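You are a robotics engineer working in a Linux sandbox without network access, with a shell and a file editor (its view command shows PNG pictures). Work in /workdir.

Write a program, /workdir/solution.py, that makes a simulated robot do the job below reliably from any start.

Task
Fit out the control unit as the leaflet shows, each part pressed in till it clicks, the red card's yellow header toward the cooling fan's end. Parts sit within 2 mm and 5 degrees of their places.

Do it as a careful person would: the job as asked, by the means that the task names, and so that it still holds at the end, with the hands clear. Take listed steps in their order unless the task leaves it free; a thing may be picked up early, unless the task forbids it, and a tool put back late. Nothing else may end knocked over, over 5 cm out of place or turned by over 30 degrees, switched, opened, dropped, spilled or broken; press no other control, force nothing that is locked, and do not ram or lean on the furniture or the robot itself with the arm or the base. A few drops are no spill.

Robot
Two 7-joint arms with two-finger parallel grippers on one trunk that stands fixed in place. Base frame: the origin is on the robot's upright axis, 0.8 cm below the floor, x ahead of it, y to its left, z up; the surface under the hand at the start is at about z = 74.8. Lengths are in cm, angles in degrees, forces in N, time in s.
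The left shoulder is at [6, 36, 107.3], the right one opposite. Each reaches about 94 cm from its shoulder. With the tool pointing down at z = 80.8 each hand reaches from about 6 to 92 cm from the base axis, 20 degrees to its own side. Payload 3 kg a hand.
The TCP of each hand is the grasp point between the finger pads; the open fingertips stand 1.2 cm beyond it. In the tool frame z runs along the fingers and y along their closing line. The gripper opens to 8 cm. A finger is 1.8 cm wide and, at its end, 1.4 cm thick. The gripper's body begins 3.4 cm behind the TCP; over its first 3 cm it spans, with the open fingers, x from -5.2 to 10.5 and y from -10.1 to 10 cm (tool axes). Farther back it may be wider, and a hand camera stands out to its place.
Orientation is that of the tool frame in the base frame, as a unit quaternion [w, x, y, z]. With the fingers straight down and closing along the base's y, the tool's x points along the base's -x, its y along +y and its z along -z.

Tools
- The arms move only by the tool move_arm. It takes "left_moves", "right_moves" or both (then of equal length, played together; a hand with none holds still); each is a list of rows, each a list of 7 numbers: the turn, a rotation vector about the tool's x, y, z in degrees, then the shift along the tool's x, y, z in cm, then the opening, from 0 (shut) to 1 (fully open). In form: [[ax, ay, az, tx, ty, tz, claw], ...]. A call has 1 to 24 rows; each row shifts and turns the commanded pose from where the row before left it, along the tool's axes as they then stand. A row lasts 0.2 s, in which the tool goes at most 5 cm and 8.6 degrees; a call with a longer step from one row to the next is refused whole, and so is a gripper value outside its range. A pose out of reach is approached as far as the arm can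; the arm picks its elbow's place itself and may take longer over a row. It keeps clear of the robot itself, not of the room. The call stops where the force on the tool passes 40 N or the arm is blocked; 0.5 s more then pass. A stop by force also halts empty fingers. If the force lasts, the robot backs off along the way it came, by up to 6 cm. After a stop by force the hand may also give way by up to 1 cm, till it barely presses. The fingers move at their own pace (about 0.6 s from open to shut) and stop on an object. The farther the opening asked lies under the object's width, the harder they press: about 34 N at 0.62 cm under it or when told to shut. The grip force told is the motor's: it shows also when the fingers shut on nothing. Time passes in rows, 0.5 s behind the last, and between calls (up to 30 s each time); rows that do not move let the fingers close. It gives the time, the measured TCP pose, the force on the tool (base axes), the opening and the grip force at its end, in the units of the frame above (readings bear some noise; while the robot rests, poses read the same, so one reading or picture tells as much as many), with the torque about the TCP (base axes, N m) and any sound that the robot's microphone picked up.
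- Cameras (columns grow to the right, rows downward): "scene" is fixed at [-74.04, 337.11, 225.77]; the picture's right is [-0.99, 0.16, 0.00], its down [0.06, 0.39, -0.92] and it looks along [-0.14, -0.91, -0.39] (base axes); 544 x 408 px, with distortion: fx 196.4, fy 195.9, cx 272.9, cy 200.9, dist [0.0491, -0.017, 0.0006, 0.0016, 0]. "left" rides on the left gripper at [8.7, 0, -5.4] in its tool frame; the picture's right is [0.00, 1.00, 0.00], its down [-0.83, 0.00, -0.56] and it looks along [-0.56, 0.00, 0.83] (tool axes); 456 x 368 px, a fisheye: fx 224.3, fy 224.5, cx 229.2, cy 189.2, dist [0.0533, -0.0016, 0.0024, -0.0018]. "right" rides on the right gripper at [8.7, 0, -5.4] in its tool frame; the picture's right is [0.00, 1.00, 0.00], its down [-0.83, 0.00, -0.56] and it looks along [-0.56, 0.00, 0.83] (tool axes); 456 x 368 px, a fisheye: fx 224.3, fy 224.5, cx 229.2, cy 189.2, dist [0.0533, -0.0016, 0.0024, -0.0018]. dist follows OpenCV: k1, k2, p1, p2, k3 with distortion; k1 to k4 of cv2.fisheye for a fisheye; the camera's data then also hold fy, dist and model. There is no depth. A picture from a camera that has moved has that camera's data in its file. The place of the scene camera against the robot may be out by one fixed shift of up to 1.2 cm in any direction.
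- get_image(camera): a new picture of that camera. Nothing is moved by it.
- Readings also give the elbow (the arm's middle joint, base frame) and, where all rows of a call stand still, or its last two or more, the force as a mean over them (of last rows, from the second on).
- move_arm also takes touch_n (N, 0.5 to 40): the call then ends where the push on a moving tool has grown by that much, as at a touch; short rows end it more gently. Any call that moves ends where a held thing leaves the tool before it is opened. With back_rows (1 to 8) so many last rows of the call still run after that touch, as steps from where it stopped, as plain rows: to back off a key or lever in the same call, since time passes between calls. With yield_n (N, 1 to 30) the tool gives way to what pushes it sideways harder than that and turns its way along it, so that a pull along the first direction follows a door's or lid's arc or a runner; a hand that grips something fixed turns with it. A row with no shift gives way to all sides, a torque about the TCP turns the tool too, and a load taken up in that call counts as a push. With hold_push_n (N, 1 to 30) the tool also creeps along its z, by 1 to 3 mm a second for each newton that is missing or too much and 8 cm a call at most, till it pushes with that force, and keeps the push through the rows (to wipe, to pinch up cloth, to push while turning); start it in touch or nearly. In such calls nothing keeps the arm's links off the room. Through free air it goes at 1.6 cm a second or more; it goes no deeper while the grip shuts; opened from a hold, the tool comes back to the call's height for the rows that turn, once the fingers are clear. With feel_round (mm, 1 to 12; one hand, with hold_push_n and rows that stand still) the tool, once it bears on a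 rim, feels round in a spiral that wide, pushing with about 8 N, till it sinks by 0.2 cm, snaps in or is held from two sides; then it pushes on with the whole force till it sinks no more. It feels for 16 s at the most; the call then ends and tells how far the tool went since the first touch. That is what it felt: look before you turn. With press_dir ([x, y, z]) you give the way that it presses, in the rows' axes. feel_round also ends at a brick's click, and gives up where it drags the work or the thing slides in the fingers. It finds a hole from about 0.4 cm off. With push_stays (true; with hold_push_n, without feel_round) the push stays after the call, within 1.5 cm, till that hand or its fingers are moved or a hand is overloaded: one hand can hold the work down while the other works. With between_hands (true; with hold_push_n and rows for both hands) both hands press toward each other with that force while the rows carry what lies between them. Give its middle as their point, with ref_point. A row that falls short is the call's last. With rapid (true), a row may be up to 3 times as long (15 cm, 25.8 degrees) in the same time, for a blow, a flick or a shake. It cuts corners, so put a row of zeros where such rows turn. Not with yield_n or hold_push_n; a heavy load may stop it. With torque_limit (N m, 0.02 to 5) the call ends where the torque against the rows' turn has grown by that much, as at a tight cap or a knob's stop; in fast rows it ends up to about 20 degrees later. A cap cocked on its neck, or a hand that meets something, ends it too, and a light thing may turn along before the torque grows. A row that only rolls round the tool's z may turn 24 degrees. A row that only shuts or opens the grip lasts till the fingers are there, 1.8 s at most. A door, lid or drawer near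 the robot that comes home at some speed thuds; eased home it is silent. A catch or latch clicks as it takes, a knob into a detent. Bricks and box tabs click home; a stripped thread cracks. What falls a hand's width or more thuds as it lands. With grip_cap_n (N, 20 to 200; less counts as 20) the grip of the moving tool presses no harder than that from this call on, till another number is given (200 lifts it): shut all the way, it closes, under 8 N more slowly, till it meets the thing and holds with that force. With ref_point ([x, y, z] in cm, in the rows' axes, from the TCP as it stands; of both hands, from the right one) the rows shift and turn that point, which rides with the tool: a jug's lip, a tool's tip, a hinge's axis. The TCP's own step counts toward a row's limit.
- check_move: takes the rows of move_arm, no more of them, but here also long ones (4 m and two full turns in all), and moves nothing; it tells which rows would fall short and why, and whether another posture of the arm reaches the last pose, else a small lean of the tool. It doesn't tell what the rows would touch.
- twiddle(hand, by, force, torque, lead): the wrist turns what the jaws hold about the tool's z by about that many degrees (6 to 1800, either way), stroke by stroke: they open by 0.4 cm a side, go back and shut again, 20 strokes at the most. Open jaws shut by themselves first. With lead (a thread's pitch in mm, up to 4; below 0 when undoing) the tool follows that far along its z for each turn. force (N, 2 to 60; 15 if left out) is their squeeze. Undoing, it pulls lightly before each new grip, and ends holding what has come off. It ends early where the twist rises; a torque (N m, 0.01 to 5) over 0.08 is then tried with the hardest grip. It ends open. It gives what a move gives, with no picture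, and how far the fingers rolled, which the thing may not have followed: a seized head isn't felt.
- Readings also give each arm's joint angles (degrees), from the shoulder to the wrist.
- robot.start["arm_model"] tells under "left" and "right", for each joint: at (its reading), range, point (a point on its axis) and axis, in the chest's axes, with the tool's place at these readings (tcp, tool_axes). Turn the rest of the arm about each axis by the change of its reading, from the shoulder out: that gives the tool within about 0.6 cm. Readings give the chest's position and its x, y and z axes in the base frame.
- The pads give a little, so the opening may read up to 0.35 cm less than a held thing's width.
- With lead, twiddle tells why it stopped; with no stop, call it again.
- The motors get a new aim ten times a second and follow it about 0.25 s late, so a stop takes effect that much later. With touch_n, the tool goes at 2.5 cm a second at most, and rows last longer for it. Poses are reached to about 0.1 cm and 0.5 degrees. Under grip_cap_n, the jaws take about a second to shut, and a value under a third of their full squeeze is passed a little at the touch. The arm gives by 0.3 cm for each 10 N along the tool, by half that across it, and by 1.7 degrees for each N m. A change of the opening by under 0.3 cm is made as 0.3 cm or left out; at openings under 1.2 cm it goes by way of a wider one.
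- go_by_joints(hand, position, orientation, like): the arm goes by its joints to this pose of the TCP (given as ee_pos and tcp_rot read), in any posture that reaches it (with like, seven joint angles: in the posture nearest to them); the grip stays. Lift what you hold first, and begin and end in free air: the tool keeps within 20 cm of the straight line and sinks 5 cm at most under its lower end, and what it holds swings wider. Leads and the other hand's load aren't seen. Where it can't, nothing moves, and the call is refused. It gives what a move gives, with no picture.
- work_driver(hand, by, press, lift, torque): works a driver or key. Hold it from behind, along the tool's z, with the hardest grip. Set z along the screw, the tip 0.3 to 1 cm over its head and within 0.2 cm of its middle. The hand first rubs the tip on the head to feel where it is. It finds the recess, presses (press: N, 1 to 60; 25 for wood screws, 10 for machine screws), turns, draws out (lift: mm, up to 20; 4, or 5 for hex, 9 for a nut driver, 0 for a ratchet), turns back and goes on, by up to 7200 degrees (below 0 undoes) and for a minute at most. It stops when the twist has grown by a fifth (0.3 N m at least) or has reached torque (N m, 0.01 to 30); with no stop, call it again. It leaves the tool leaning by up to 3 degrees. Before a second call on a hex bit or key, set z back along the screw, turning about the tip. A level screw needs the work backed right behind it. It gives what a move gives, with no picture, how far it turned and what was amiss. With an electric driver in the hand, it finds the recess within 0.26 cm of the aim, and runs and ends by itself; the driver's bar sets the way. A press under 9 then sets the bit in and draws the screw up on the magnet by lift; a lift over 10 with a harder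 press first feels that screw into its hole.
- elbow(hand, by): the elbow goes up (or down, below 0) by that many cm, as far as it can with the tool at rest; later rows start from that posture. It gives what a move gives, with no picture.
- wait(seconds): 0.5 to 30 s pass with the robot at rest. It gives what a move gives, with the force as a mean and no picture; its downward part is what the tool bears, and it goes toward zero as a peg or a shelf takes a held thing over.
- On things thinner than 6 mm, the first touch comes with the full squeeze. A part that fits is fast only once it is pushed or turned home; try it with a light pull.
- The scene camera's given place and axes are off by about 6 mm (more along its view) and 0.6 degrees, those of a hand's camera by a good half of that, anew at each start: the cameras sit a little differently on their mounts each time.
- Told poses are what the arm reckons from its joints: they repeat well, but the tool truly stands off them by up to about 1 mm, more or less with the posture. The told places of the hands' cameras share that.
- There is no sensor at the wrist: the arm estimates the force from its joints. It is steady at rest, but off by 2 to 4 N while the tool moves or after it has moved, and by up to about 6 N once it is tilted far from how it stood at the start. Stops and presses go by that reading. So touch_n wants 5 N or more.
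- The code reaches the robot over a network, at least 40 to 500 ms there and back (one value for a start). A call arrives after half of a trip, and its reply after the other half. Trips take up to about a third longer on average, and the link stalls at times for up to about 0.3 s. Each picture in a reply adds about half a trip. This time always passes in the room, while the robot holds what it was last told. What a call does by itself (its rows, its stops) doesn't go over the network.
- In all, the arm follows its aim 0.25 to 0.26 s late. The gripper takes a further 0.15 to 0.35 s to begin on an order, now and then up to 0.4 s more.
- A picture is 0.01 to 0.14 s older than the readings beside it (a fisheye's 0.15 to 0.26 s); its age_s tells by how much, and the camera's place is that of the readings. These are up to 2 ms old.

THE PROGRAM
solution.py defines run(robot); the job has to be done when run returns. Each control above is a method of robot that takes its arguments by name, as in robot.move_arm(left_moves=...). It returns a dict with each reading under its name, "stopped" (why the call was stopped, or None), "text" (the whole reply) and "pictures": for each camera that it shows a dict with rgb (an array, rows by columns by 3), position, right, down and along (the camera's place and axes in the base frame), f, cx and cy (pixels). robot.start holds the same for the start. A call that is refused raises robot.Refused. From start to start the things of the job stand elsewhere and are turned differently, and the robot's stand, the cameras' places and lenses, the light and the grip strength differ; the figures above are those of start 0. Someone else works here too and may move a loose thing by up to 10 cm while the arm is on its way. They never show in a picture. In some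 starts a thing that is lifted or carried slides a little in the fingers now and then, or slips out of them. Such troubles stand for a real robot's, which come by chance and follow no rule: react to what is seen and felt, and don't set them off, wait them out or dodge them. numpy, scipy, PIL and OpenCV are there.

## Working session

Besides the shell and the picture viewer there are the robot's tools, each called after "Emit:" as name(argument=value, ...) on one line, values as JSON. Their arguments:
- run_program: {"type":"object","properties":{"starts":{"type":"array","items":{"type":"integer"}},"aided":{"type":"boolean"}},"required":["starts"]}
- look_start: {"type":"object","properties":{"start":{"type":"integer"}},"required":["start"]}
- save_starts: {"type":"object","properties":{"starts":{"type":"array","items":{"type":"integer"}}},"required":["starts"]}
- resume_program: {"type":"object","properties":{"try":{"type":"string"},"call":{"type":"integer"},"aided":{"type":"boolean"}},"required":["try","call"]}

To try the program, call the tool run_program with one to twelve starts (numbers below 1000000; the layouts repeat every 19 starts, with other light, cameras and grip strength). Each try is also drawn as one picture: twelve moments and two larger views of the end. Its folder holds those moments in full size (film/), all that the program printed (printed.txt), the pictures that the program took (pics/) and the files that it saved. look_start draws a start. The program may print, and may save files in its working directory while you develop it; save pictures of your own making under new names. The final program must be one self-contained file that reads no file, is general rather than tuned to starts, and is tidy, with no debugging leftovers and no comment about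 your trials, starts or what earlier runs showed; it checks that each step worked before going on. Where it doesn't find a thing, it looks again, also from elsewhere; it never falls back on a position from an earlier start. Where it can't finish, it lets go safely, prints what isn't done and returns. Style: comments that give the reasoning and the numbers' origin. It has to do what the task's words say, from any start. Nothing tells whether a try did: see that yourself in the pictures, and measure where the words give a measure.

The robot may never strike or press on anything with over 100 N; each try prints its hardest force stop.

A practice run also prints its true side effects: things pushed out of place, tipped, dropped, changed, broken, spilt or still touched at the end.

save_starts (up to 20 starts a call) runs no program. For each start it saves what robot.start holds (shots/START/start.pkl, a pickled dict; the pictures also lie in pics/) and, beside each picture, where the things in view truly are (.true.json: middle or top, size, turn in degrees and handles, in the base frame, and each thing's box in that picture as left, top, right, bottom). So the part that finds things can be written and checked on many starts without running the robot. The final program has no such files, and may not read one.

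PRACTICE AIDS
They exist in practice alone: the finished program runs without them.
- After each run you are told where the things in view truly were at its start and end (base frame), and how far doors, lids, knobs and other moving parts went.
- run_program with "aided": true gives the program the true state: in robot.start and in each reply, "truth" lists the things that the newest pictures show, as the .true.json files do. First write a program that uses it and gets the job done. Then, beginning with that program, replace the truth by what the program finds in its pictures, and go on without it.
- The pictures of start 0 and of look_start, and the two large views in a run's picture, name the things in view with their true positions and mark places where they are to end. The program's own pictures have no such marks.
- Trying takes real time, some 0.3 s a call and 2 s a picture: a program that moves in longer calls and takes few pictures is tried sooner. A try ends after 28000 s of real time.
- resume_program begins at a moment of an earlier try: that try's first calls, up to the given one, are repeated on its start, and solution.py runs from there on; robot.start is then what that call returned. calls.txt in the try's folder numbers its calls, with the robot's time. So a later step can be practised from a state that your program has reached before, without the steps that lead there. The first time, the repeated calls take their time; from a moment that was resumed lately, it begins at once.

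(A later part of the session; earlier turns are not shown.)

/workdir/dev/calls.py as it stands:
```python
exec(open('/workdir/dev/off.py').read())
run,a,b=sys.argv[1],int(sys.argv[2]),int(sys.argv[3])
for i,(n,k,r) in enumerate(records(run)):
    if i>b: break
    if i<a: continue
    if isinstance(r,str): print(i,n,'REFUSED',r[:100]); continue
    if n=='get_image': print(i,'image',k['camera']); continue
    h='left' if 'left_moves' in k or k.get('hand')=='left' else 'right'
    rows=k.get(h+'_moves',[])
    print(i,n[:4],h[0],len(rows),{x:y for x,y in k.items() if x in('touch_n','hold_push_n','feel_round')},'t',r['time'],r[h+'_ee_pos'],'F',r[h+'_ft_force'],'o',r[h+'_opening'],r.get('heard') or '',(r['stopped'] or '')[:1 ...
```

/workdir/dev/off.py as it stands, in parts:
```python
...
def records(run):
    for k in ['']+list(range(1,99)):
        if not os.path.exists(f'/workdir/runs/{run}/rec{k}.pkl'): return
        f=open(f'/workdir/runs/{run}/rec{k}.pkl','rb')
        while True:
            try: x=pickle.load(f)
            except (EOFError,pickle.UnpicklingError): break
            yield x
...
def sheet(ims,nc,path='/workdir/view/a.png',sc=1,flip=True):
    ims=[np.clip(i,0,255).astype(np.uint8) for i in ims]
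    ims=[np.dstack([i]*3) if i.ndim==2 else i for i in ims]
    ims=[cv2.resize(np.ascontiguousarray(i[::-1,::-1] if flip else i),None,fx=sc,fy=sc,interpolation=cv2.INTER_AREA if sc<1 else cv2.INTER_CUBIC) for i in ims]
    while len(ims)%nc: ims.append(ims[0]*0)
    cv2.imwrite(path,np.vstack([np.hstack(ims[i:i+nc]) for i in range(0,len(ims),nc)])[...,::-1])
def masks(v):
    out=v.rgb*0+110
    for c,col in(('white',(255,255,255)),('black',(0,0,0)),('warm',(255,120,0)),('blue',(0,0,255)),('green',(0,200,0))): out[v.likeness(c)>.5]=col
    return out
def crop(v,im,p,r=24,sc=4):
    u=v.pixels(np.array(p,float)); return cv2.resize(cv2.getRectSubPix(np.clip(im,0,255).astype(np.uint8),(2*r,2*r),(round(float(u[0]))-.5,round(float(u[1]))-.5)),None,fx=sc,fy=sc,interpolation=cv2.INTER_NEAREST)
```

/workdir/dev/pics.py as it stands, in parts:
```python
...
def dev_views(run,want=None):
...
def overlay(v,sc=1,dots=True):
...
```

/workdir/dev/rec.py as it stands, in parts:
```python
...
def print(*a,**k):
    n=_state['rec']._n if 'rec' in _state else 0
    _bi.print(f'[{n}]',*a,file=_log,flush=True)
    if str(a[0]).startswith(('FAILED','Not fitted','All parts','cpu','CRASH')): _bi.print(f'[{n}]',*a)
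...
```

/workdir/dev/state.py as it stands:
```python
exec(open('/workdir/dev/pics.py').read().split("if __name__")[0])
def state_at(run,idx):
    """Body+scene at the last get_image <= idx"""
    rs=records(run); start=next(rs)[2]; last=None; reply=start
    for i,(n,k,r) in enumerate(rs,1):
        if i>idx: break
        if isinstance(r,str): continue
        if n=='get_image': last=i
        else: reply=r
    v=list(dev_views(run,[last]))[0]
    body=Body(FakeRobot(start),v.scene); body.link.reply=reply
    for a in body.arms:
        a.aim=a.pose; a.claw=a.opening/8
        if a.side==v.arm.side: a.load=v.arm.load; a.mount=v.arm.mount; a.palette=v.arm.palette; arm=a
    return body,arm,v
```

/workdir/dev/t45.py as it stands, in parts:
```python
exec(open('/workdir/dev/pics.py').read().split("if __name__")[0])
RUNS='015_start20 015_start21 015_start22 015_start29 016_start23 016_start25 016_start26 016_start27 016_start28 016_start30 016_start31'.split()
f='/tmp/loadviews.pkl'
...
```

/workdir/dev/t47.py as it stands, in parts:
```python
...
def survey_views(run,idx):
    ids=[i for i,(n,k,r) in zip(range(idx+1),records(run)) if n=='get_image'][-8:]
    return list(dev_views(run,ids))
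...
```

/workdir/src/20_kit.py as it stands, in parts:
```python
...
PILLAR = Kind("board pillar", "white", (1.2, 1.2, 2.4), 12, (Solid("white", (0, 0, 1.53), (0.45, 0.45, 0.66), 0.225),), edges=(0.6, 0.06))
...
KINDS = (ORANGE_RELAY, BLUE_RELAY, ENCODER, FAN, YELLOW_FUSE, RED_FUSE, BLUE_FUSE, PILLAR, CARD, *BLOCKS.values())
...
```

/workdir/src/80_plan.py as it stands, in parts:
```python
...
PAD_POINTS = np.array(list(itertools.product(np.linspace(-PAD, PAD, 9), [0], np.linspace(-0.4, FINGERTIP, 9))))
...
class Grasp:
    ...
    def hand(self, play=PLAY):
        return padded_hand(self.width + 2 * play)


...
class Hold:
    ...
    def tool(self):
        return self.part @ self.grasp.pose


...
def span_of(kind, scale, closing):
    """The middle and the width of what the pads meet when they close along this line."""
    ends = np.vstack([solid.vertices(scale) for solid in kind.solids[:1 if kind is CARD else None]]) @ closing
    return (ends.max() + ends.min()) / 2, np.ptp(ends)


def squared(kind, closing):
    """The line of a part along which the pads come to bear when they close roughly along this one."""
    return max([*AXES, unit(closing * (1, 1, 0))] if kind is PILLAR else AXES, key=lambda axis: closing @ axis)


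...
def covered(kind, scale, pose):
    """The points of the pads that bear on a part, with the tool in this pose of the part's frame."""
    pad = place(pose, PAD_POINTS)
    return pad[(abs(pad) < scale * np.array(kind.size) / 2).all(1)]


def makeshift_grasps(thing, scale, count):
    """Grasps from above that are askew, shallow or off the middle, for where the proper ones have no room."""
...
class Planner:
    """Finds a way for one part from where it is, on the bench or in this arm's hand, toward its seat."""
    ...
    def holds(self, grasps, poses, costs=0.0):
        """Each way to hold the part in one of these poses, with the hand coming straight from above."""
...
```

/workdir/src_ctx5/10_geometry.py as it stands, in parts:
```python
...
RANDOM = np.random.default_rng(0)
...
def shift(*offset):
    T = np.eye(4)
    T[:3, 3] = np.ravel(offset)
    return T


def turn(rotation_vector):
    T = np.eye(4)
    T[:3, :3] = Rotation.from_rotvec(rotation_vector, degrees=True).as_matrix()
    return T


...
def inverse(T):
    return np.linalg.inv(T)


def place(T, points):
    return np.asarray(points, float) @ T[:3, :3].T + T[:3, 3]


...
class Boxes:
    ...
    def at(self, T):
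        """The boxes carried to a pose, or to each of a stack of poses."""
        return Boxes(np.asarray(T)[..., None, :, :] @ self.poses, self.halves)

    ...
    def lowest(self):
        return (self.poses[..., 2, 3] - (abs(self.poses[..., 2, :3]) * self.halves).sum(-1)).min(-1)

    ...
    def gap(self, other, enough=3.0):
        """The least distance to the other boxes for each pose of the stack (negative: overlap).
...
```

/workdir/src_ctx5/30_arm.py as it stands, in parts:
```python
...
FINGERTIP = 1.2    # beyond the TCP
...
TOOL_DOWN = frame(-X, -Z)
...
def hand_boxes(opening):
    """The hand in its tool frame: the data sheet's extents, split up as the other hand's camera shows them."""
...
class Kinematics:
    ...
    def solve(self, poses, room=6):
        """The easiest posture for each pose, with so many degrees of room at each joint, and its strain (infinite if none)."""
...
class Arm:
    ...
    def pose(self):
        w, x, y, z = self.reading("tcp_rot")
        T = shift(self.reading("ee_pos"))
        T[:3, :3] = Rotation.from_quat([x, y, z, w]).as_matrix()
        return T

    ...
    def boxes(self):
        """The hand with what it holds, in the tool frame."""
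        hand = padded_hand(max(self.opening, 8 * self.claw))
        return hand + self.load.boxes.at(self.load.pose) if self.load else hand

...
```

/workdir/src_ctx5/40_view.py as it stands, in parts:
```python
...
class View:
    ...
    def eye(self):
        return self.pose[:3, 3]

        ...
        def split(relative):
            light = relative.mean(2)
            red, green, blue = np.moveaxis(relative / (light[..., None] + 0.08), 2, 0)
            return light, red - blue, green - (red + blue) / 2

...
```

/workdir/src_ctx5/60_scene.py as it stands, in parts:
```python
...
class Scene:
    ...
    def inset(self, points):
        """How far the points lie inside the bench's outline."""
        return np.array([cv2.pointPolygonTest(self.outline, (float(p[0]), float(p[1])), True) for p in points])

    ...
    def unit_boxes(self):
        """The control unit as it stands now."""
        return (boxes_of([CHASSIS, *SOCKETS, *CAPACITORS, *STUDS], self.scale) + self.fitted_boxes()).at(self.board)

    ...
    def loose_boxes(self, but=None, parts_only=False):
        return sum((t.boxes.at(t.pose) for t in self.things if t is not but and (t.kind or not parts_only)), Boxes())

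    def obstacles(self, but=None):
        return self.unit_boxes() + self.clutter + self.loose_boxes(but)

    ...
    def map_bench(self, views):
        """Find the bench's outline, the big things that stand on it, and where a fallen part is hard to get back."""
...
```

View /workdir/view/a.png

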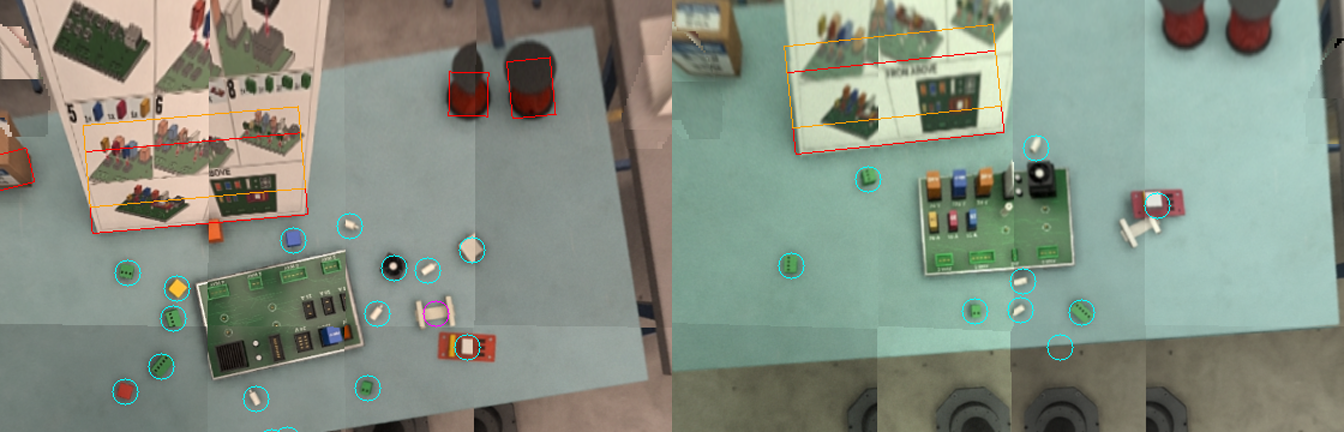

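```bash
cd /workdir && awk '{n=substr($1,2)+0} n>=215&&n<=300' runs/017_start36/log.txt | grep -E "examine|is in" | cut -c1-80; cat > /tmp/t.py <<'E'
exec(open('/workdir/dev/state.py').read())
body,arm,v=state_at('017_start36',450)
sc=body.scene; full=list(sc.fitted)
for t in [t for t in sc.things if t.kind is PILLAR]:
    print(t.pose[:3,3],t.pose[:3,2],'on board',place(inverse(sc.board),t.pose[:3,3]),'gap',t.boxes.at(t.pose).gap(sc.unit_boxes(),9))
    for n in (0,3,4,5,8):
        sc.fitted=full[:n]; p=Planner(body,t); hs=p.holds(p.grasps,[t.pose]); ms=p.holds(makeshift_grasps(t,sc.scale,4000),[t.pose])
        print('  ',n,len(hs),min([round(h.cost,1) for h in hs],default=None),len(ms),min([round(h.cost,1) for h in ms],default=None))
E
python3 /tmp/t.py
```

```text
[239] The orange relay is in.
[244]    examine board pillar [ 0.96 -0.87] 0.31 0.81
[247]    examine encoder module [ nan 0.17  nan 0.01] 0.71 0.88
[273] The encoder module is in.
[277]    examine board pillar [ 0.94 -0.84] 0.45 0.8
[280]    examine cooling fan [1.9 nan] 0.34 1.0
[299] The cooling fan is in.
[83.96 -0.9  75.51] [ 0.9  -0.44  0.  ] on board [ 9.14 15.15 -1.05] gap 3.8130264714601063
   0 0 None 0 None
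   3 0 None 0 None
   4 0 None 0 None
   5 0 None 0 None
   8 0 None 0 None
[56.15  2.27 75.51] [ 0.24 -0.97  0.  ] on board [  4.02 -12.36  -1.05] gap 1.5881570879121196
   0 22 2.0 37 2.4
   3 22 2.0 51 0.4
   4 22 2.0 40 1.3
   5 22 2.0 45 0.6
   8 22 2.0 56 1.6
[50.27  2.46 75.51] [-0.56  0.83  0.  ] on board [  3.41 -18.22  -1.05] gap 7.109711872057444
   0 37 0.0 147 0.0
   3 37 0.0 170 0.1
   4 37 0.0 156 0.1
   5 37 0.0 132 0.2
   8 37 0.0 177 0.2
```

```bash
cd /workdir && cat > /tmp/t.py <<'E'
exec(open('/workdir/dev/state.py').read())
body,arm,v=state_at('017_start36',450)
sc=body.scene; full=list(sc.fitted); L=body.arms[0]
print('range',L.kinematics.low,L.kinematics.high, 'h',sc.height)
for room in (6,1,-3):
  out=[]
  for lean in (0,10,15,20,25,30,35,43):
    rs=np.arange(74,95,.25)
    P=np.array([shift(6+r*.9,36-r*.436,sc.height+1.2)@turn(Z*-26)@turn(-Y*lean)@TOOL_DOWN for r in rs])
    P=P@turn(Z*180)
    j,s=L.kinematics.solve(P,room); ok=np.isfinite(s); out.append(rs[ok].max() if ok.any() else 0)
  print(room,np.array(out), j[ok][-1])
t=[t for t in sc.things if t.kind is PILLAR][0]
for n in (0,8):
  sc.fitted=full[:n]; obs=sc.obstacles(but=t); gs=makeshift_grasps(t,sc.scale,30000)
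  tools=np.array([t.pose@g.pose for g in gs]); gap=np.array([min(g.hand(.25).at(T).gap(obs,1),g.hand(.25).at(T).lowest()-sc.height) for g,T in zip(gs,tools)])
  for a in body.arms:
    m=gap>-.6; s=np.full(len(gs),np.inf); s[m]=a.kinematics.solve(tools[m])[1]; ok=np.isfinite(s)
    print(n,a.side,len(gs),m.sum(),ok.sum(),np.sort(gap[ok])[-5:])
E
python3 /tmp/t.py
```

```text
range [-164.  -99. -164.    6. -164.  -33. -209.] [164.  99. 164. 174. 164. 179. 119.] h 74.88666333686668
6 [79.5  82.5  84.   85.25 86.25 87.25 87.75 88.5 ] [  25.01   86.22    1.64   39.81   -3.06   10.99 -178.77]
1 [79.75 82.75 84.25 85.5  86.5  87.5  88.   88.75] [  25.12   88.32    1.61   35.86   -2.68   12.84 -179.09]
-3 [79.75 83.   84.25 85.5  86.75 87.5  88.25 88.75] [  25.12   88.32    1.61   35.86   -2.68   12.84 -179.09]
0 left 6562 1307 8 [-0.52 -0.52 -0.46 -0.27 -0.26]
0 right 6562 1307 4 [-0.58 -0.49 -0.34 -0.29]
8 left 6446 731 1 [-0.41]
8 right 6446 731 3 [-0.55 -0.48 -0.42]
```

```bash
cd /workdir && cat > /tmp/t.py <<'E'
exec(open('/workdir/dev/state.py').read())
body,arm,v=state_at('017_start36',450)
sc=body.scene; full=list(sc.fitted)
thing=[t for t in sc.things if t.kind is PILLAR][0]; kind=thing.kind; scale=sc.scale; half=scale*np.array(kind.size)/2
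def make(x,maxskew):
    yaw,roll,lean,aside,depth=x*(180,30,50,1,1)
    pose = inverse(thing.pose) @ turn(Z * yaw) @ TOOL_DOWN @ turn((roll, lean, 0))
    across, closing, approach = pose[:3, :3].T
    square = squared(kind, closing); skew = np.degrees(np.arccos(min(square @ closing, 1)))
    if skew>maxskew: return
    middle, width = span_of(kind, scale, closing)
    tip = np.interp(depth, (-1, 1), (0.5 - half @ abs(approach), 0.5))
    pose[:3, 3] = middle * closing + aside * (half @ abs(across)) * across + (tip - FINGERTIP) * approach
    share = len(covered(kind, scale, pose)) / len(PAD_POINTS)
    if share>.15: return Grasp(pose,width,skew)
for n in (0,4,8):
 sc.fitted=full[:n]; obs=sc.obstacles(but=thing)
 for maxskew in (30,45):
  for a in body.arms:
    xs=RANDOM.uniform(-1,1,(4000,5)); 
    for it in range(9):
      gs=[(x,make(x,maxskew)) for x in xs]; xs=np.array([x for x,g in gs if g]); gs=[g for x,g in gs if g]
      tools=np.array([thing.pose@g.pose for g in gs]); gap=np.array([min(g.hand(.25).at(T).gap(obs,1),g.hand(.25)[6:].at(T).lowest()-sc.height,5*(g.hand(.25).at(T).lowest()-sc.height)) for g,T in zip(gs,tools)])
      m=gap>-1.5; s=np.full(len(gs),np.inf); s[m]=a.kinematics.solve(tools[m])[1]; gap[np.isinf(s)]=-9
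      o=np.argsort(-gap)[:25]; best=xs[o[0]]*(180,30,50,1,1),gap[o[0]],gs[o[0]].cost
      xs=np.vstack([xs[o],np.clip(np.repeat(xs[o],20,0)+RANDOM.normal(0,1,(500,5))*(.03,.15,.1,.3,.3)*.8**it,[-9,-1,-1,-1,-1],[9,1,1,1,1])])
    print(n,maxskew,a.side,best[0],round(best[1],2),round(best[2]))
E
time python3 /tmp/t.py
```

```text
0 30 left [157.16  -7.92  17.54  -0.6   -0.82] 0.42 2
0 30 right [-26.07 -18.12  -6.28  -0.06  -1.  ] 0.49 1
0 45 left [158.87  -9.27  17.89  -0.52  -0.84] 0.39 3
0 45 right [-174.47    9.18   22.28    0.98    0.6 ] 0.4 33
4 30 left [156.23  -6.29  19.04  -0.28  -0.9 ] 0.3 1
4 30 right [153.43  19.44   3.48  -0.28  -1.  ] 0.27 0
4 45 left [157.75  -8.32  19.31  -0.18  -0.88] 0.32 2
4 45 right [-22.51 -17.45  -6.     0.32  -1.  ] 0.43 4
8 30 left [157.17  -8.09  21.39   0.09  -0.61] 0.09 2
8 30 right [181.83  11.06  21.18   1.     0.5 ] 0.23 29
8 45 left [161.01 -11.61  19.91  -0.04  -0.77] 0.23 5
8 45 right [-173.45   11.     20.32    0.82    0.1 ] 0.3 34
real	1m0.575s
user	1m0.580s
sys	0m0.188s
```

```bash
cd /workdir && cat > dev/raw.sh <<'E'
#!/bin/bash
awk -v a=$2 -v b=$3 '{n=substr($1,2)+0} n>=a&&n<=b' /workdir/runs/$1/log.txt | sed 's/  */ /g; s/\[ /[/g' | cut -c1-${4:-100}
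E
chmod +x dev/raw.sh; dev/raw.sh 017_start45 200 345 | grep -v swing; echo; dev/raw.sh 017_start45 638 650; python3 dev/calls.py 017_start45 648 649 | cut -c1-130; echo; dev/raw.sh 017_start32 236 266; dev/raw.sh 017_start32 570 585; python3 dev/calls.py 017_start32 582 584 | cut -c1-130; echo; dev/raw.sh 017_start33 530 580 160
```

```text
[200] load left 0.77 0.77 [0. -0.02 -0.08] [-0. 0.4 -0. ]
[200] board 0.83 [-0.09 0.05 0.02 0. 0. -0.06]
[203] touch 0.69 0 [0.02 -0.02 -0.69 0.1 0.04 -0.15]
[204] press {'feel_round': 4} 0.04 1 [0.14 0.04] [0.1, -0.2, 2.0]
[206] The orange relay is in.
[209] examine blue relay [0.31 nan] 0.28 0.97
[212] pick left 0.96 [0. -0.02 -0.03 -0.52 -0. 0. ] 0.0
[218] load left 0.96 0.96 [0.05 -0.01 -0.02] [-0. 0. 0.]
[218] route left right True 1.1 428.7
[219] HEARD thud
[219] STOP stopped in row 6 (left hand): the held thing left the tool; the commanded pose is now the
[220] Looking for it: the blue relay slipped out of the fingers.
[236] examine blue relay [nan 0.03] 0.68 1.0
[239] examine blue relay [0.4 0.03] 0.82 1.0
[242] pick left 1.0 [0.01 0. 0.01 0. -0.57 -0. ] 0.6
[248] load left 1.0 1.0 [-0.03 -0.01 -0.04] [-0. 0.2 -0. ]
[248] route left right True 0.0 485.8
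[257] route right right True 0.0 510.8
[260] load right 0.94 0.94 [0.06 -0.01 0.05] [0. 0.9 -0. ]
[260] board 0.83 [0.12 -0.05 0.04 0. 0. -0.05]
[263] touch 0.53 0 [-0. -0.02 -0.53 -0.09 0.01 -0.05]
[264] press {'feel_round': 4} 0.08 1 [0.08 0. ] [0.1, -0.4, -2.3]
[266] The blue relay is in.
[270] examine orange relay [nan 0.01] 0.39 1.0
[273] examine orange relay [0.26 0.01] 0.71 0.96
[276] pick left 0.99 [0. 0.06 -0.03 0.85 0. -0. ] 0.0
[282] load left 0.87 0.87 [-0.06 -0.01 0. ] [0.1 0.1 -0. ]
[282] route left right True 0.5 565.0
[290] route right right True 0.0 586.9
[293] load right 0.99 0.99 [0.08 -0. 0.09] [0. 1.2 0. ]
[293] board 0.81 [-0.06 0.02 0.07 0. 0. 0.05]
[296] Looking for it: the orange relay slipped out of the fingers.
[311] locate orange relay [62.2 0.4 76.1] 0.99
[328] located [62.61 0.43 77.41] [0.02 0.01 1. ] 0.88
[331] pick left 0.58 [-0.21 -0.03 0.01 -0. -0. -0.14] 0.0
[337] load left 0.7 0.7 [0.04 0.02 -0. ] [-0.1 1. 0.1]
[337] route left left False 2.0 673.6
[340] load left 0.98 0.98 [-0.09 0.01 0.16] [-0.1 -0.7 -0. ]

[638] The board pillar is in.
[641] examine board pillar [0.96 -0.85] 0.33 0.83
[646] pick right 0.98 [0. -0.06 -0.11 0.91 -0. -0. ] 3.6
[649] Looking again: the hand touched something on its way down to the board pillar.
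648 move r 16 {'touch_n': 8} t 1351.3 [46.07, 14.2, 75.65] F [-1.0, -2.0, 0.1] o 1.75  stopped in row 16 (right hand): the force o
649 move r 3 {} t 1352.6 [45.76, 14.05, 82.08] F [-0.7, -2.9, -0.5] o 1.75  

[236] route left left True 0.0 503.6
[239] load left 1.0 1.0 [0.04 0.02 0.03] [-0. -0.6 0. ]
[239] board 0.91 [-0.02 0. 0.05 0. 0. 0.06]
[242] touch 0.65 0 [-0.19 0. -0.62 0.28 -0.32 -0.01]
[243] press {'feel_round': 4} -0.01 1 [-0.04 -0.11] [-1.2, -0.1, -0.2]
[245] The orange relay is in.
[266] spot 1.51 282 1.0380586272441668
[571] touch 0.66 0 [-0.19 -0.14 -0.66 0.07 0.23 0.01]
[572] press {'feel_round': 4} -0.1 1 [0.01 0. ] [-0.4, 0.5, 2.5]
[574] The board pillar is in.
[578] examine board pillar [1.04 -0.76] 0.96 0.92
[581] pick right 0.86 [0. 0.04 0.06 0.14 -0. -0. ] 2.3
[584] Looking again: the hand touched something on its way down to the board pillar.
582 move r 1 {} t 1244.6 [62.73, -4.48, 83.61] F [0.4, 0.3, -0.6] o 2.48  
583 move r 16 {'touch_n': 8} t 1248.5 [62.69, -4.44, 76.77] F [1.3, -0.8, -1.1] o 2.48  stopped in row 16 (right hand): the force 
584 move r 3 {} t 1249.7 [62.7, -4.58, 83.59] F [0.5, -0.2, -1.8] o 2.48  

[530] route right right True 0.4 1091.8
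[533] load right 0.92 0.92 [0. 0.02 0.06] [0. -0.2 -0. ]
[533] board 0.99 [0. 0.03 -0.05 0. 0. -0.01]
[536] touch 0.83 0 [-0.03 0.11 -0.83 0.37 -0. 0.09]
[537] press {'feel_round': 4} 0.07 1 [0.09 -0.03] [-1.9, 1.1, 0.1]
[539] The 3-way terminal block is in.
[542] examine 5-way terminal block [0.51 -0.51] 0.31 0.96
[543] swing right False True [44. 86. 78. 51. -86. 85. 75.] [71. 63. 7. 55. -23. 59. 82.] [1.5 18.4]
[545] REFUSED go_by_joints it found no way there; nothing moved
[546] Looking again: the right hand fell short.
[548] swing right False True [-52. 73. 103. 108. -55. 104. 62.] [9. 6. 9. 113. 4. 77. 17.] [0.2 0.1]
[570] spot 1.44 270 0.9862875660314536
[574] examine 5-way terminal block [0.46 -0.54] 0.37 0.87
[575] swing right False True [49. 74. 52. 53. -66. 71. -78.] [71. 63. 7. 54. -23. 59. -98.] [1. 11.2]
[577] REFUSED go_by_joints it found no way there; nothing moved
[578] Looking again: the right hand fell short.
```

```bash
cd /workdir && cat > /tmp/t.py <<'E'
exec(open('/workdir/dev/pics.py').read().split("if __name__")[0])
ims=[]
for run,idx,near in (('017_start32',[578,581]+list(range(607,620)),(62.7,-4.4)),('017_start45',[641,646]+list(range(692,704)),(46,14.2))):
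    vs=list(dev_views(run,idx))[:4]
    for v in vs:
        print(run,v.index,[t.pose[:3,3] for t in v.scene.things if t.kind is PILLAR],v.tool[:3,3])
    ims+=[overlay(v,1.0)[20:330,50:410] for v in vs[:3]]
sheet(ims,3,flip=False,sc=1.2)
E
python3 /tmp/t.py
```

```text
017_start32 578 [array([ 48.93, -13.01,  74.98]), array([61.85, -5.31, 74.98])] [66.59 -9.04 87.14]
017_start32 581 [array([61.77, -5.26, 74.98]), array([ 48.93, -13.01,  74.98])] [62.74 -4.49 83.68]
017_start32 609 [array([61.79, -5.29, 74.98]), array([ 48.89, -13.06,  74.98])] [ 47.2  -16.2   84.53]
017_start32 613 [array([ 48.96, -13.04,  74.98]), array([61.79, -5.29, 74.98])] [ 48.33 -11.94  83.16]
017_start45 641 [array([45.91, 15.35, 73.67]), array([100.45,  46.75,  73.67])] [48.07 14.09 86.06]
017_start45 646 [array([45.62, 15.35, 73.67]), array([100.45,  46.75,  73.67])] [45.95 14.27 82.1 ]
017_start45 695 [array([45.77, 15.22, 73.67]), array([ 77.12, -73.82,  73.67]), array([100.45,  46.75,  73.67])] [42.1  15.24 83.36]
017_start45 698 [array([45.84, 15.36, 73.67]), array([ 77.12, -73.82,  73.67]), array([100.45,  46.75,  73.67])] [45.75 18.96 83.4 ]
```

View /workdir/view/a.png

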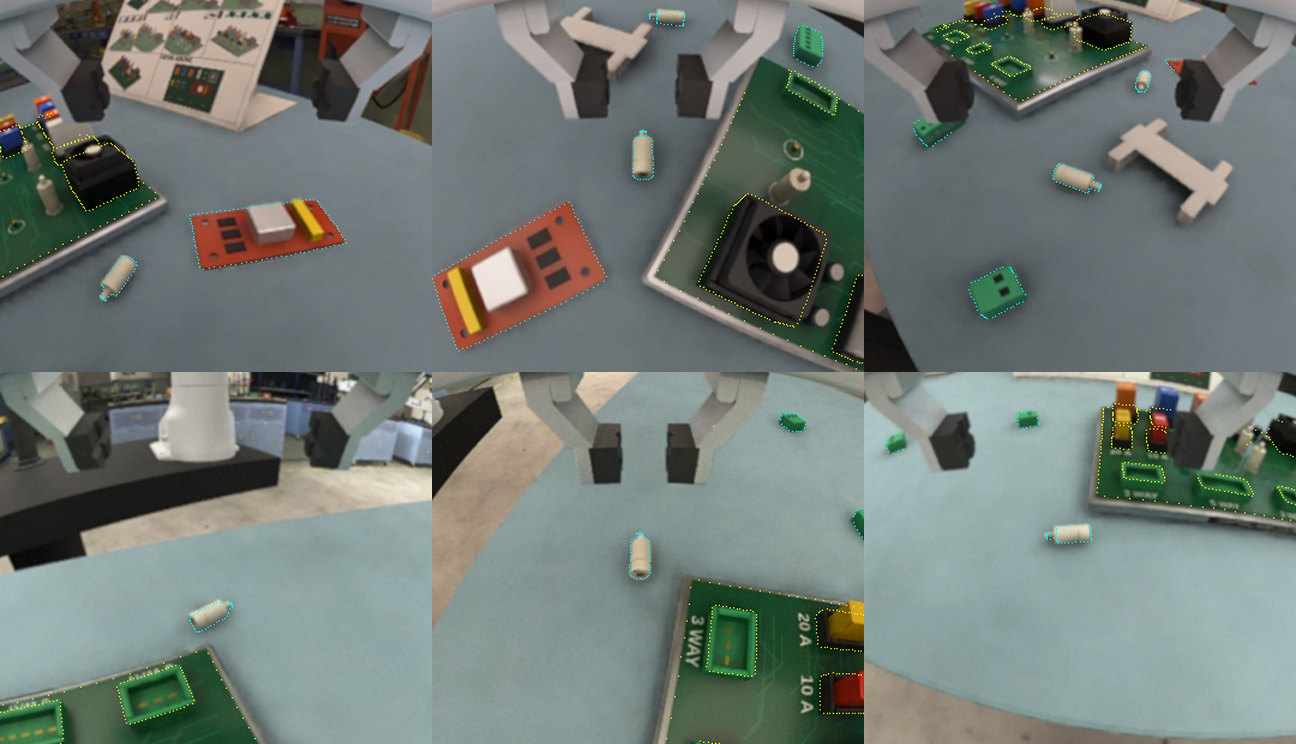

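```bash
cd /workdir && cat > dev/t48.py <<'E'
exec(open('/workdir/dev/state.py').read())
for run,idx in zip(sys.argv[1::2],map(int,sys.argv[2::2])):
    body,arm,v=state_at(run,idx); sc=body.scene
    H=hand_boxes(arm.opening).at(arm.pose); O=sc.obstacles()
    print(run,arm.side,'tool up-axis',arm.pose[2,:3],'joints',arm.joints,'h',round(sc.height,2))
    g=sorted((float(H[i:i+1].gap(O[j:j+1])),i,j) for i in range(len(H.halves)) for j in range(len(O.halves)))[:3]
    for a,i,j in g: print('  ',round(a,2),'hand box',i,'obstacle at',place(inverse(arm.pose),O.poses[j,:3,3]),O.halves[j])
    for i,(n,k,r) in enumerate(records(run)):
        if idx-1<=i<=idx+1: print('  ',i,r[arm.side+'_joint angles'],r[arm.side+'_ft_force'],r[arm.side+'_torque'],(r['stopped'] or '')[20:200])
        if i>idx: break
E
python3 dev/t48.py 017_start32 583 017_start45 648
```

```text
017_start32 right tool up-axis [ 0.26 -0.   -0.96] joints [  -4.4   48.6   30.5  109.1  -51.8   19.5 -158.7] h 74.35
   0.06 hand box 0 obstacle at [  4.62 -18.25   3.  ] [15.57  9.86  0.83]
   0.59 hand box 3 obstacle at [-1.66  0.02  1.41] [0.62 0.62 1.25]
   0.64 hand box 0 obstacle at [-1.66  0.02  1.41] [0.62 0.62 1.25]
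   582 [-10.0, 41.0, 37.8, 112.8, -45.7, 24.8, -163.1] [0.4, 0.3, -0.6] [0.01, -0.18, -0.07] 
   583 [-4.4, 48.6, 30.5, 109.1, -51.8, 19.5, -158.7] [1.3, -0.8, -1.1] [0.12, -0.09, -0.01] ight hand): the force on the tool changed by as much as was asked; the commanded pose now lies on the row's line, as far along as the tool got
   584 [-10.4, 41.2, 38.2, 112.7, -45.8, 25.3, -163.1] [0.5, -0.2, -1.8] [0.03, -0.18, -0.05] 
017_start45 right tool up-axis [ 0.   -0.01 -1.  ] joints [ 27.7  47.9  24.7 102.3 -32.2  36.6 -23.4] h 73.07
   -0.2 hand box 0 obstacle at [16.87 -8.59  1.9 ] [15.   9.5  0.8]
   0.17 hand box 3 obstacle at [-1.19  0.37  1.98] [0.6 0.6 1.2]
   0.62 hand box 0 obstacle at [-1.19  0.37  1.98] [0.6 0.6 1.2]
   647 [24.4, 40.6, 29.0, 105.0, -28.6, 41.7, -25.6] [-0.7, -2.8, -0.2] [0.38, 0.04, -0.04] 
   648 [27.7, 47.9, 24.7, 102.3, -32.2, 36.6, -23.4] [-1.0, -2.0, 0.1] [0.23, -0.01, -0.01] ight hand): the force on the tool changed by as much as was asked; the commanded pose now lies on the row's line, as far along as the tool got
   649 [24.4, 40.2, 28.9, 105.6, -28.1, 41.2, -25.8] [-0.7, -2.9, -0.5] [0.22, -0.03, -0.06] 
```

```bash
cd /workdir && cat > /tmp/t.py <<'E'
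import sys; sys.argv=['x']
exec(open('/workdir/dev/t47.py').read())
vs=survey_views('017_start32',266); sc=vs[-1].scene; sc.map_bench(vs); p=np.array([54.3,-6.4,75.1])
print([(t.kind and t.kind.name,t.pose[:3,3],{k.name:round(float(m),2) for k,m in t.misfits.items()}) for t in sc.things if np.linalg.norm(t.pose[:3,3]-p)<9])
ims=[];ms=[]
for v in vs:
    if np.linalg.norm(v.eye[:2]-p[:2])<45: ims.append(crop(v,v.rgb,p,45,2.5)); ms.append(crop(v,masks(v),p,45,2.5))
sheet(ims[:6]+ms[:6],min(6,len(ims)))
E
python3 /tmp/t.py
```

```text
[('board pillar', array([ 49.05, -12.99,  74.98]), {}), ('board pillar', array([61.45, -5.53, 74.98]), {})]
```

View /workdir/view/a.png

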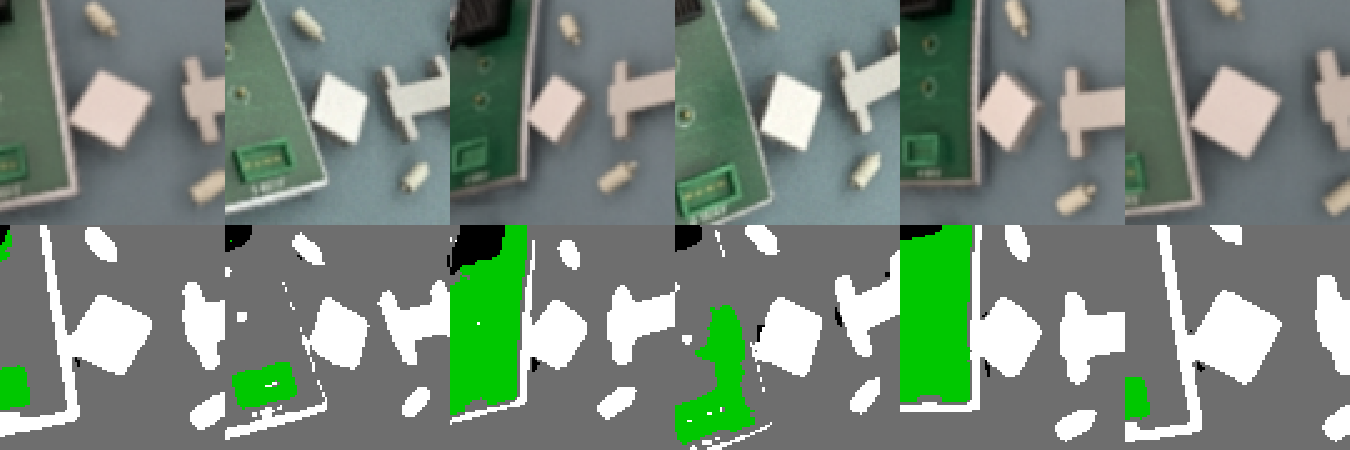

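```bash
cd /workdir
cat > dev/t49.py <<'E'
exec(open('/workdir/dev/pics.py').read().split("if __name__")[0])
R={0:'017_start38',1:'017_start39',2:'015_start21',3:'017_start41',4:'016_start23',5:'017_start24',6:'016_start25',7:'017_start45',8:'016_start27',9:'016_start28',10:'015_start29',11:'016_start30',12:'017_start50',13:'017_start32',14:'017_start33',15:'017_start34',16:'017_start35',17:'017_start36',18:'017_start37'}
L={}
for k,run in R.items():
    for v in dev_views(run):
        if v.scene.things: break
    sc=v.scene; c,size,ang=cv2.minAreaRect(sc.outline); lf=sc.clutter.poses[0]; h=sc.clutter.halves[0]
    foot=place(lf,(-h[0],0,-11)); yaw=np.degrees(np.arctan2(-lf[0,1],lf[1,1]))
    L[k]=dict(run=run,board=sc.board,scale=sc.scale,outline=sc.outline,foot=foot,yaw=yaw,width=2*h[1]-2,clutter=(sc.clutter.poses,sc.clutter.halves),things=[(t.kind and KINDS.index(t.kind),t.pose,t.boxes.halves) for t in sc.things],palette=v.arm.palette)
    T=inverse(shift(sc.board[:3,3])@turn(Z*yaw)); ts=[t for t in sc.things if t.kind and sc.inset([t.pose[:3,3]])[0]>0 and np.linalg.norm(place(T,t.pose[:3,3]))<55]
    P=np.array([place(T,t.pose[:3,3])[:2] for t in ts])
    print(k,'yaw',round(yaw),'bd',round((np.degrees(np.arctan2(sc.board[1,0],sc.board[0,0]))-yaw)%180),'foot',place(T,foot)[:2].round(),round(2*h[1]-2),'edge',round(sc.inset([sc.board[:3,3]])[0]),'x',P.min(0)[0].round(),P.max(0)[0].round(),'y',P.min(0)[1].round(),P.max(0)[1].round(),
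      'gaps',np.array([min(t.boxes.at(t.pose).gap(B(t),20) for t in ts) for B in (lambda t:sc.unit_boxes(),lambda t:sc.clutter,lambda t:sc.loose_boxes(t,True))]).round(1),np.sort(sc.inset([t.pose[:3,3] for t in ts]))[:2].round())
pickle.dump(L,open('/workdir/dev/layouts.pkl','wb'))
E
python3 dev/t49.py
```

```text
0 yaw -1 bd 81 foot [21.  3.] 39 edge 29 x -24.0 14.0 y -43.0 46.0 gaps [3.7 3.5 2. ] [4. 8.]
1 yaw -7 bd 91 foot [15.  8.] 43 edge 31 x -29.0 15.0 y -44.0 33.0 gaps [ 2.6  3.3 -0.2] [5. 5.]
2 yaw 5 bd 80 foot [22. 10.] 42 edge 24 x -24.0 17.0 y -38.0 47.0 gaps [2.  2.7 1.9] [0. 7.]
3 yaw -4 bd 96 foot [24. 11.] 41 edge 26 x -23.0 38.0 y -39.0 45.0 gaps [ 3.8  2.6 -0.1] [0. 3.]
4 yaw -5 bd 107 foot [12. 26.] 42 edge 30 x -28.0 22.0 y -40.0 45.0 gaps [1.4 7.3 3.5] [6. 7.]
5 yaw -18 bd 94 foot [20.  6.] 41 edge 27 x -19.0 23.0 y -36.0 37.0 gaps [2.8 2.1 2.6] [5. 8.]
6 yaw -7 bd 88 foot [22.  3.] 42 edge 27 x -20.0 16.0 y -34.0 38.0 gaps [1.3 7.6 2. ] [6. 7.]
7 yaw -14 bd 98 foot [24. 15.] 41 edge 25 x -21.0 20.0 y -36.0 48.0 gaps [1.8 9.  2.8] [4. 6.]
8 yaw 14 bd 86 foot [20. -5.] 41 edge 26 x -22.0 25.0 y -41.0 39.0 gaps [2.2 3.8 3.6] [5. 7.]
9 yaw -9 bd 90 foot [17.  3.] 45 edge 28 x -23.0 18.0 y -36.0 40.0 gaps [2.3 2.8 2.4] [5. 6.]
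10 yaw -4 bd 95 foot [23.  9.] 40 edge 26 x -20.0 24.0 y -36.0 46.0 gaps [2.5 3.5 2. ] [6. 6.]
11 yaw -8 bd 117 foot [18. 17.] 42 edge 29 x -25.0 13.0 y -33.0 49.0 gaps [ 5.2 10.4  2. ] [3. 6.]
12 yaw 9 bd 102 foot [22. -4.] 43 edge 28 x -27.0 26.0 y -33.0 39.0 gaps [3.9 4.5 0. ] [5. 7.]
13 yaw 19 bd 83 foot [24.  9.] 41 edge 26 x -21.0 17.0 y -37.0 30.0 gaps [0.9 4.4 2.1] [5. 5.]
14 yaw 5 bd 86 foot [26. 18.] 45 edge 19 x -16.0 28.0 y -42.0 35.0 gaps [3.8 3.  2.2] [3. 5.]
15 yaw 5 bd 98 foot [20. 15.] 44 edge 26 x -17.0 17.0 y -41.0 33.0 gaps [1.5 2.6 1.9] [8. 9.]
16 yaw -1 bd 87 foot [22. 14.] 40 edge 26 x -22.0 16.0 y -33.0 42.0 gaps [1.3 3.7 1.9] [4. 6.]
17 yaw 7 bd 87 foot [19. 17.] 44 edge 26 x -23.0 15.0 y -33.0 44.0 gaps [1.8 4.1 2.4] [2. 7.]
18 yaw -5 bd 89 foot [24.  9.] 42 edge 26 x -18.0 34.0 y -42.0 43.0 gaps [2.4 4.7 2.1] [4. 8.]
```

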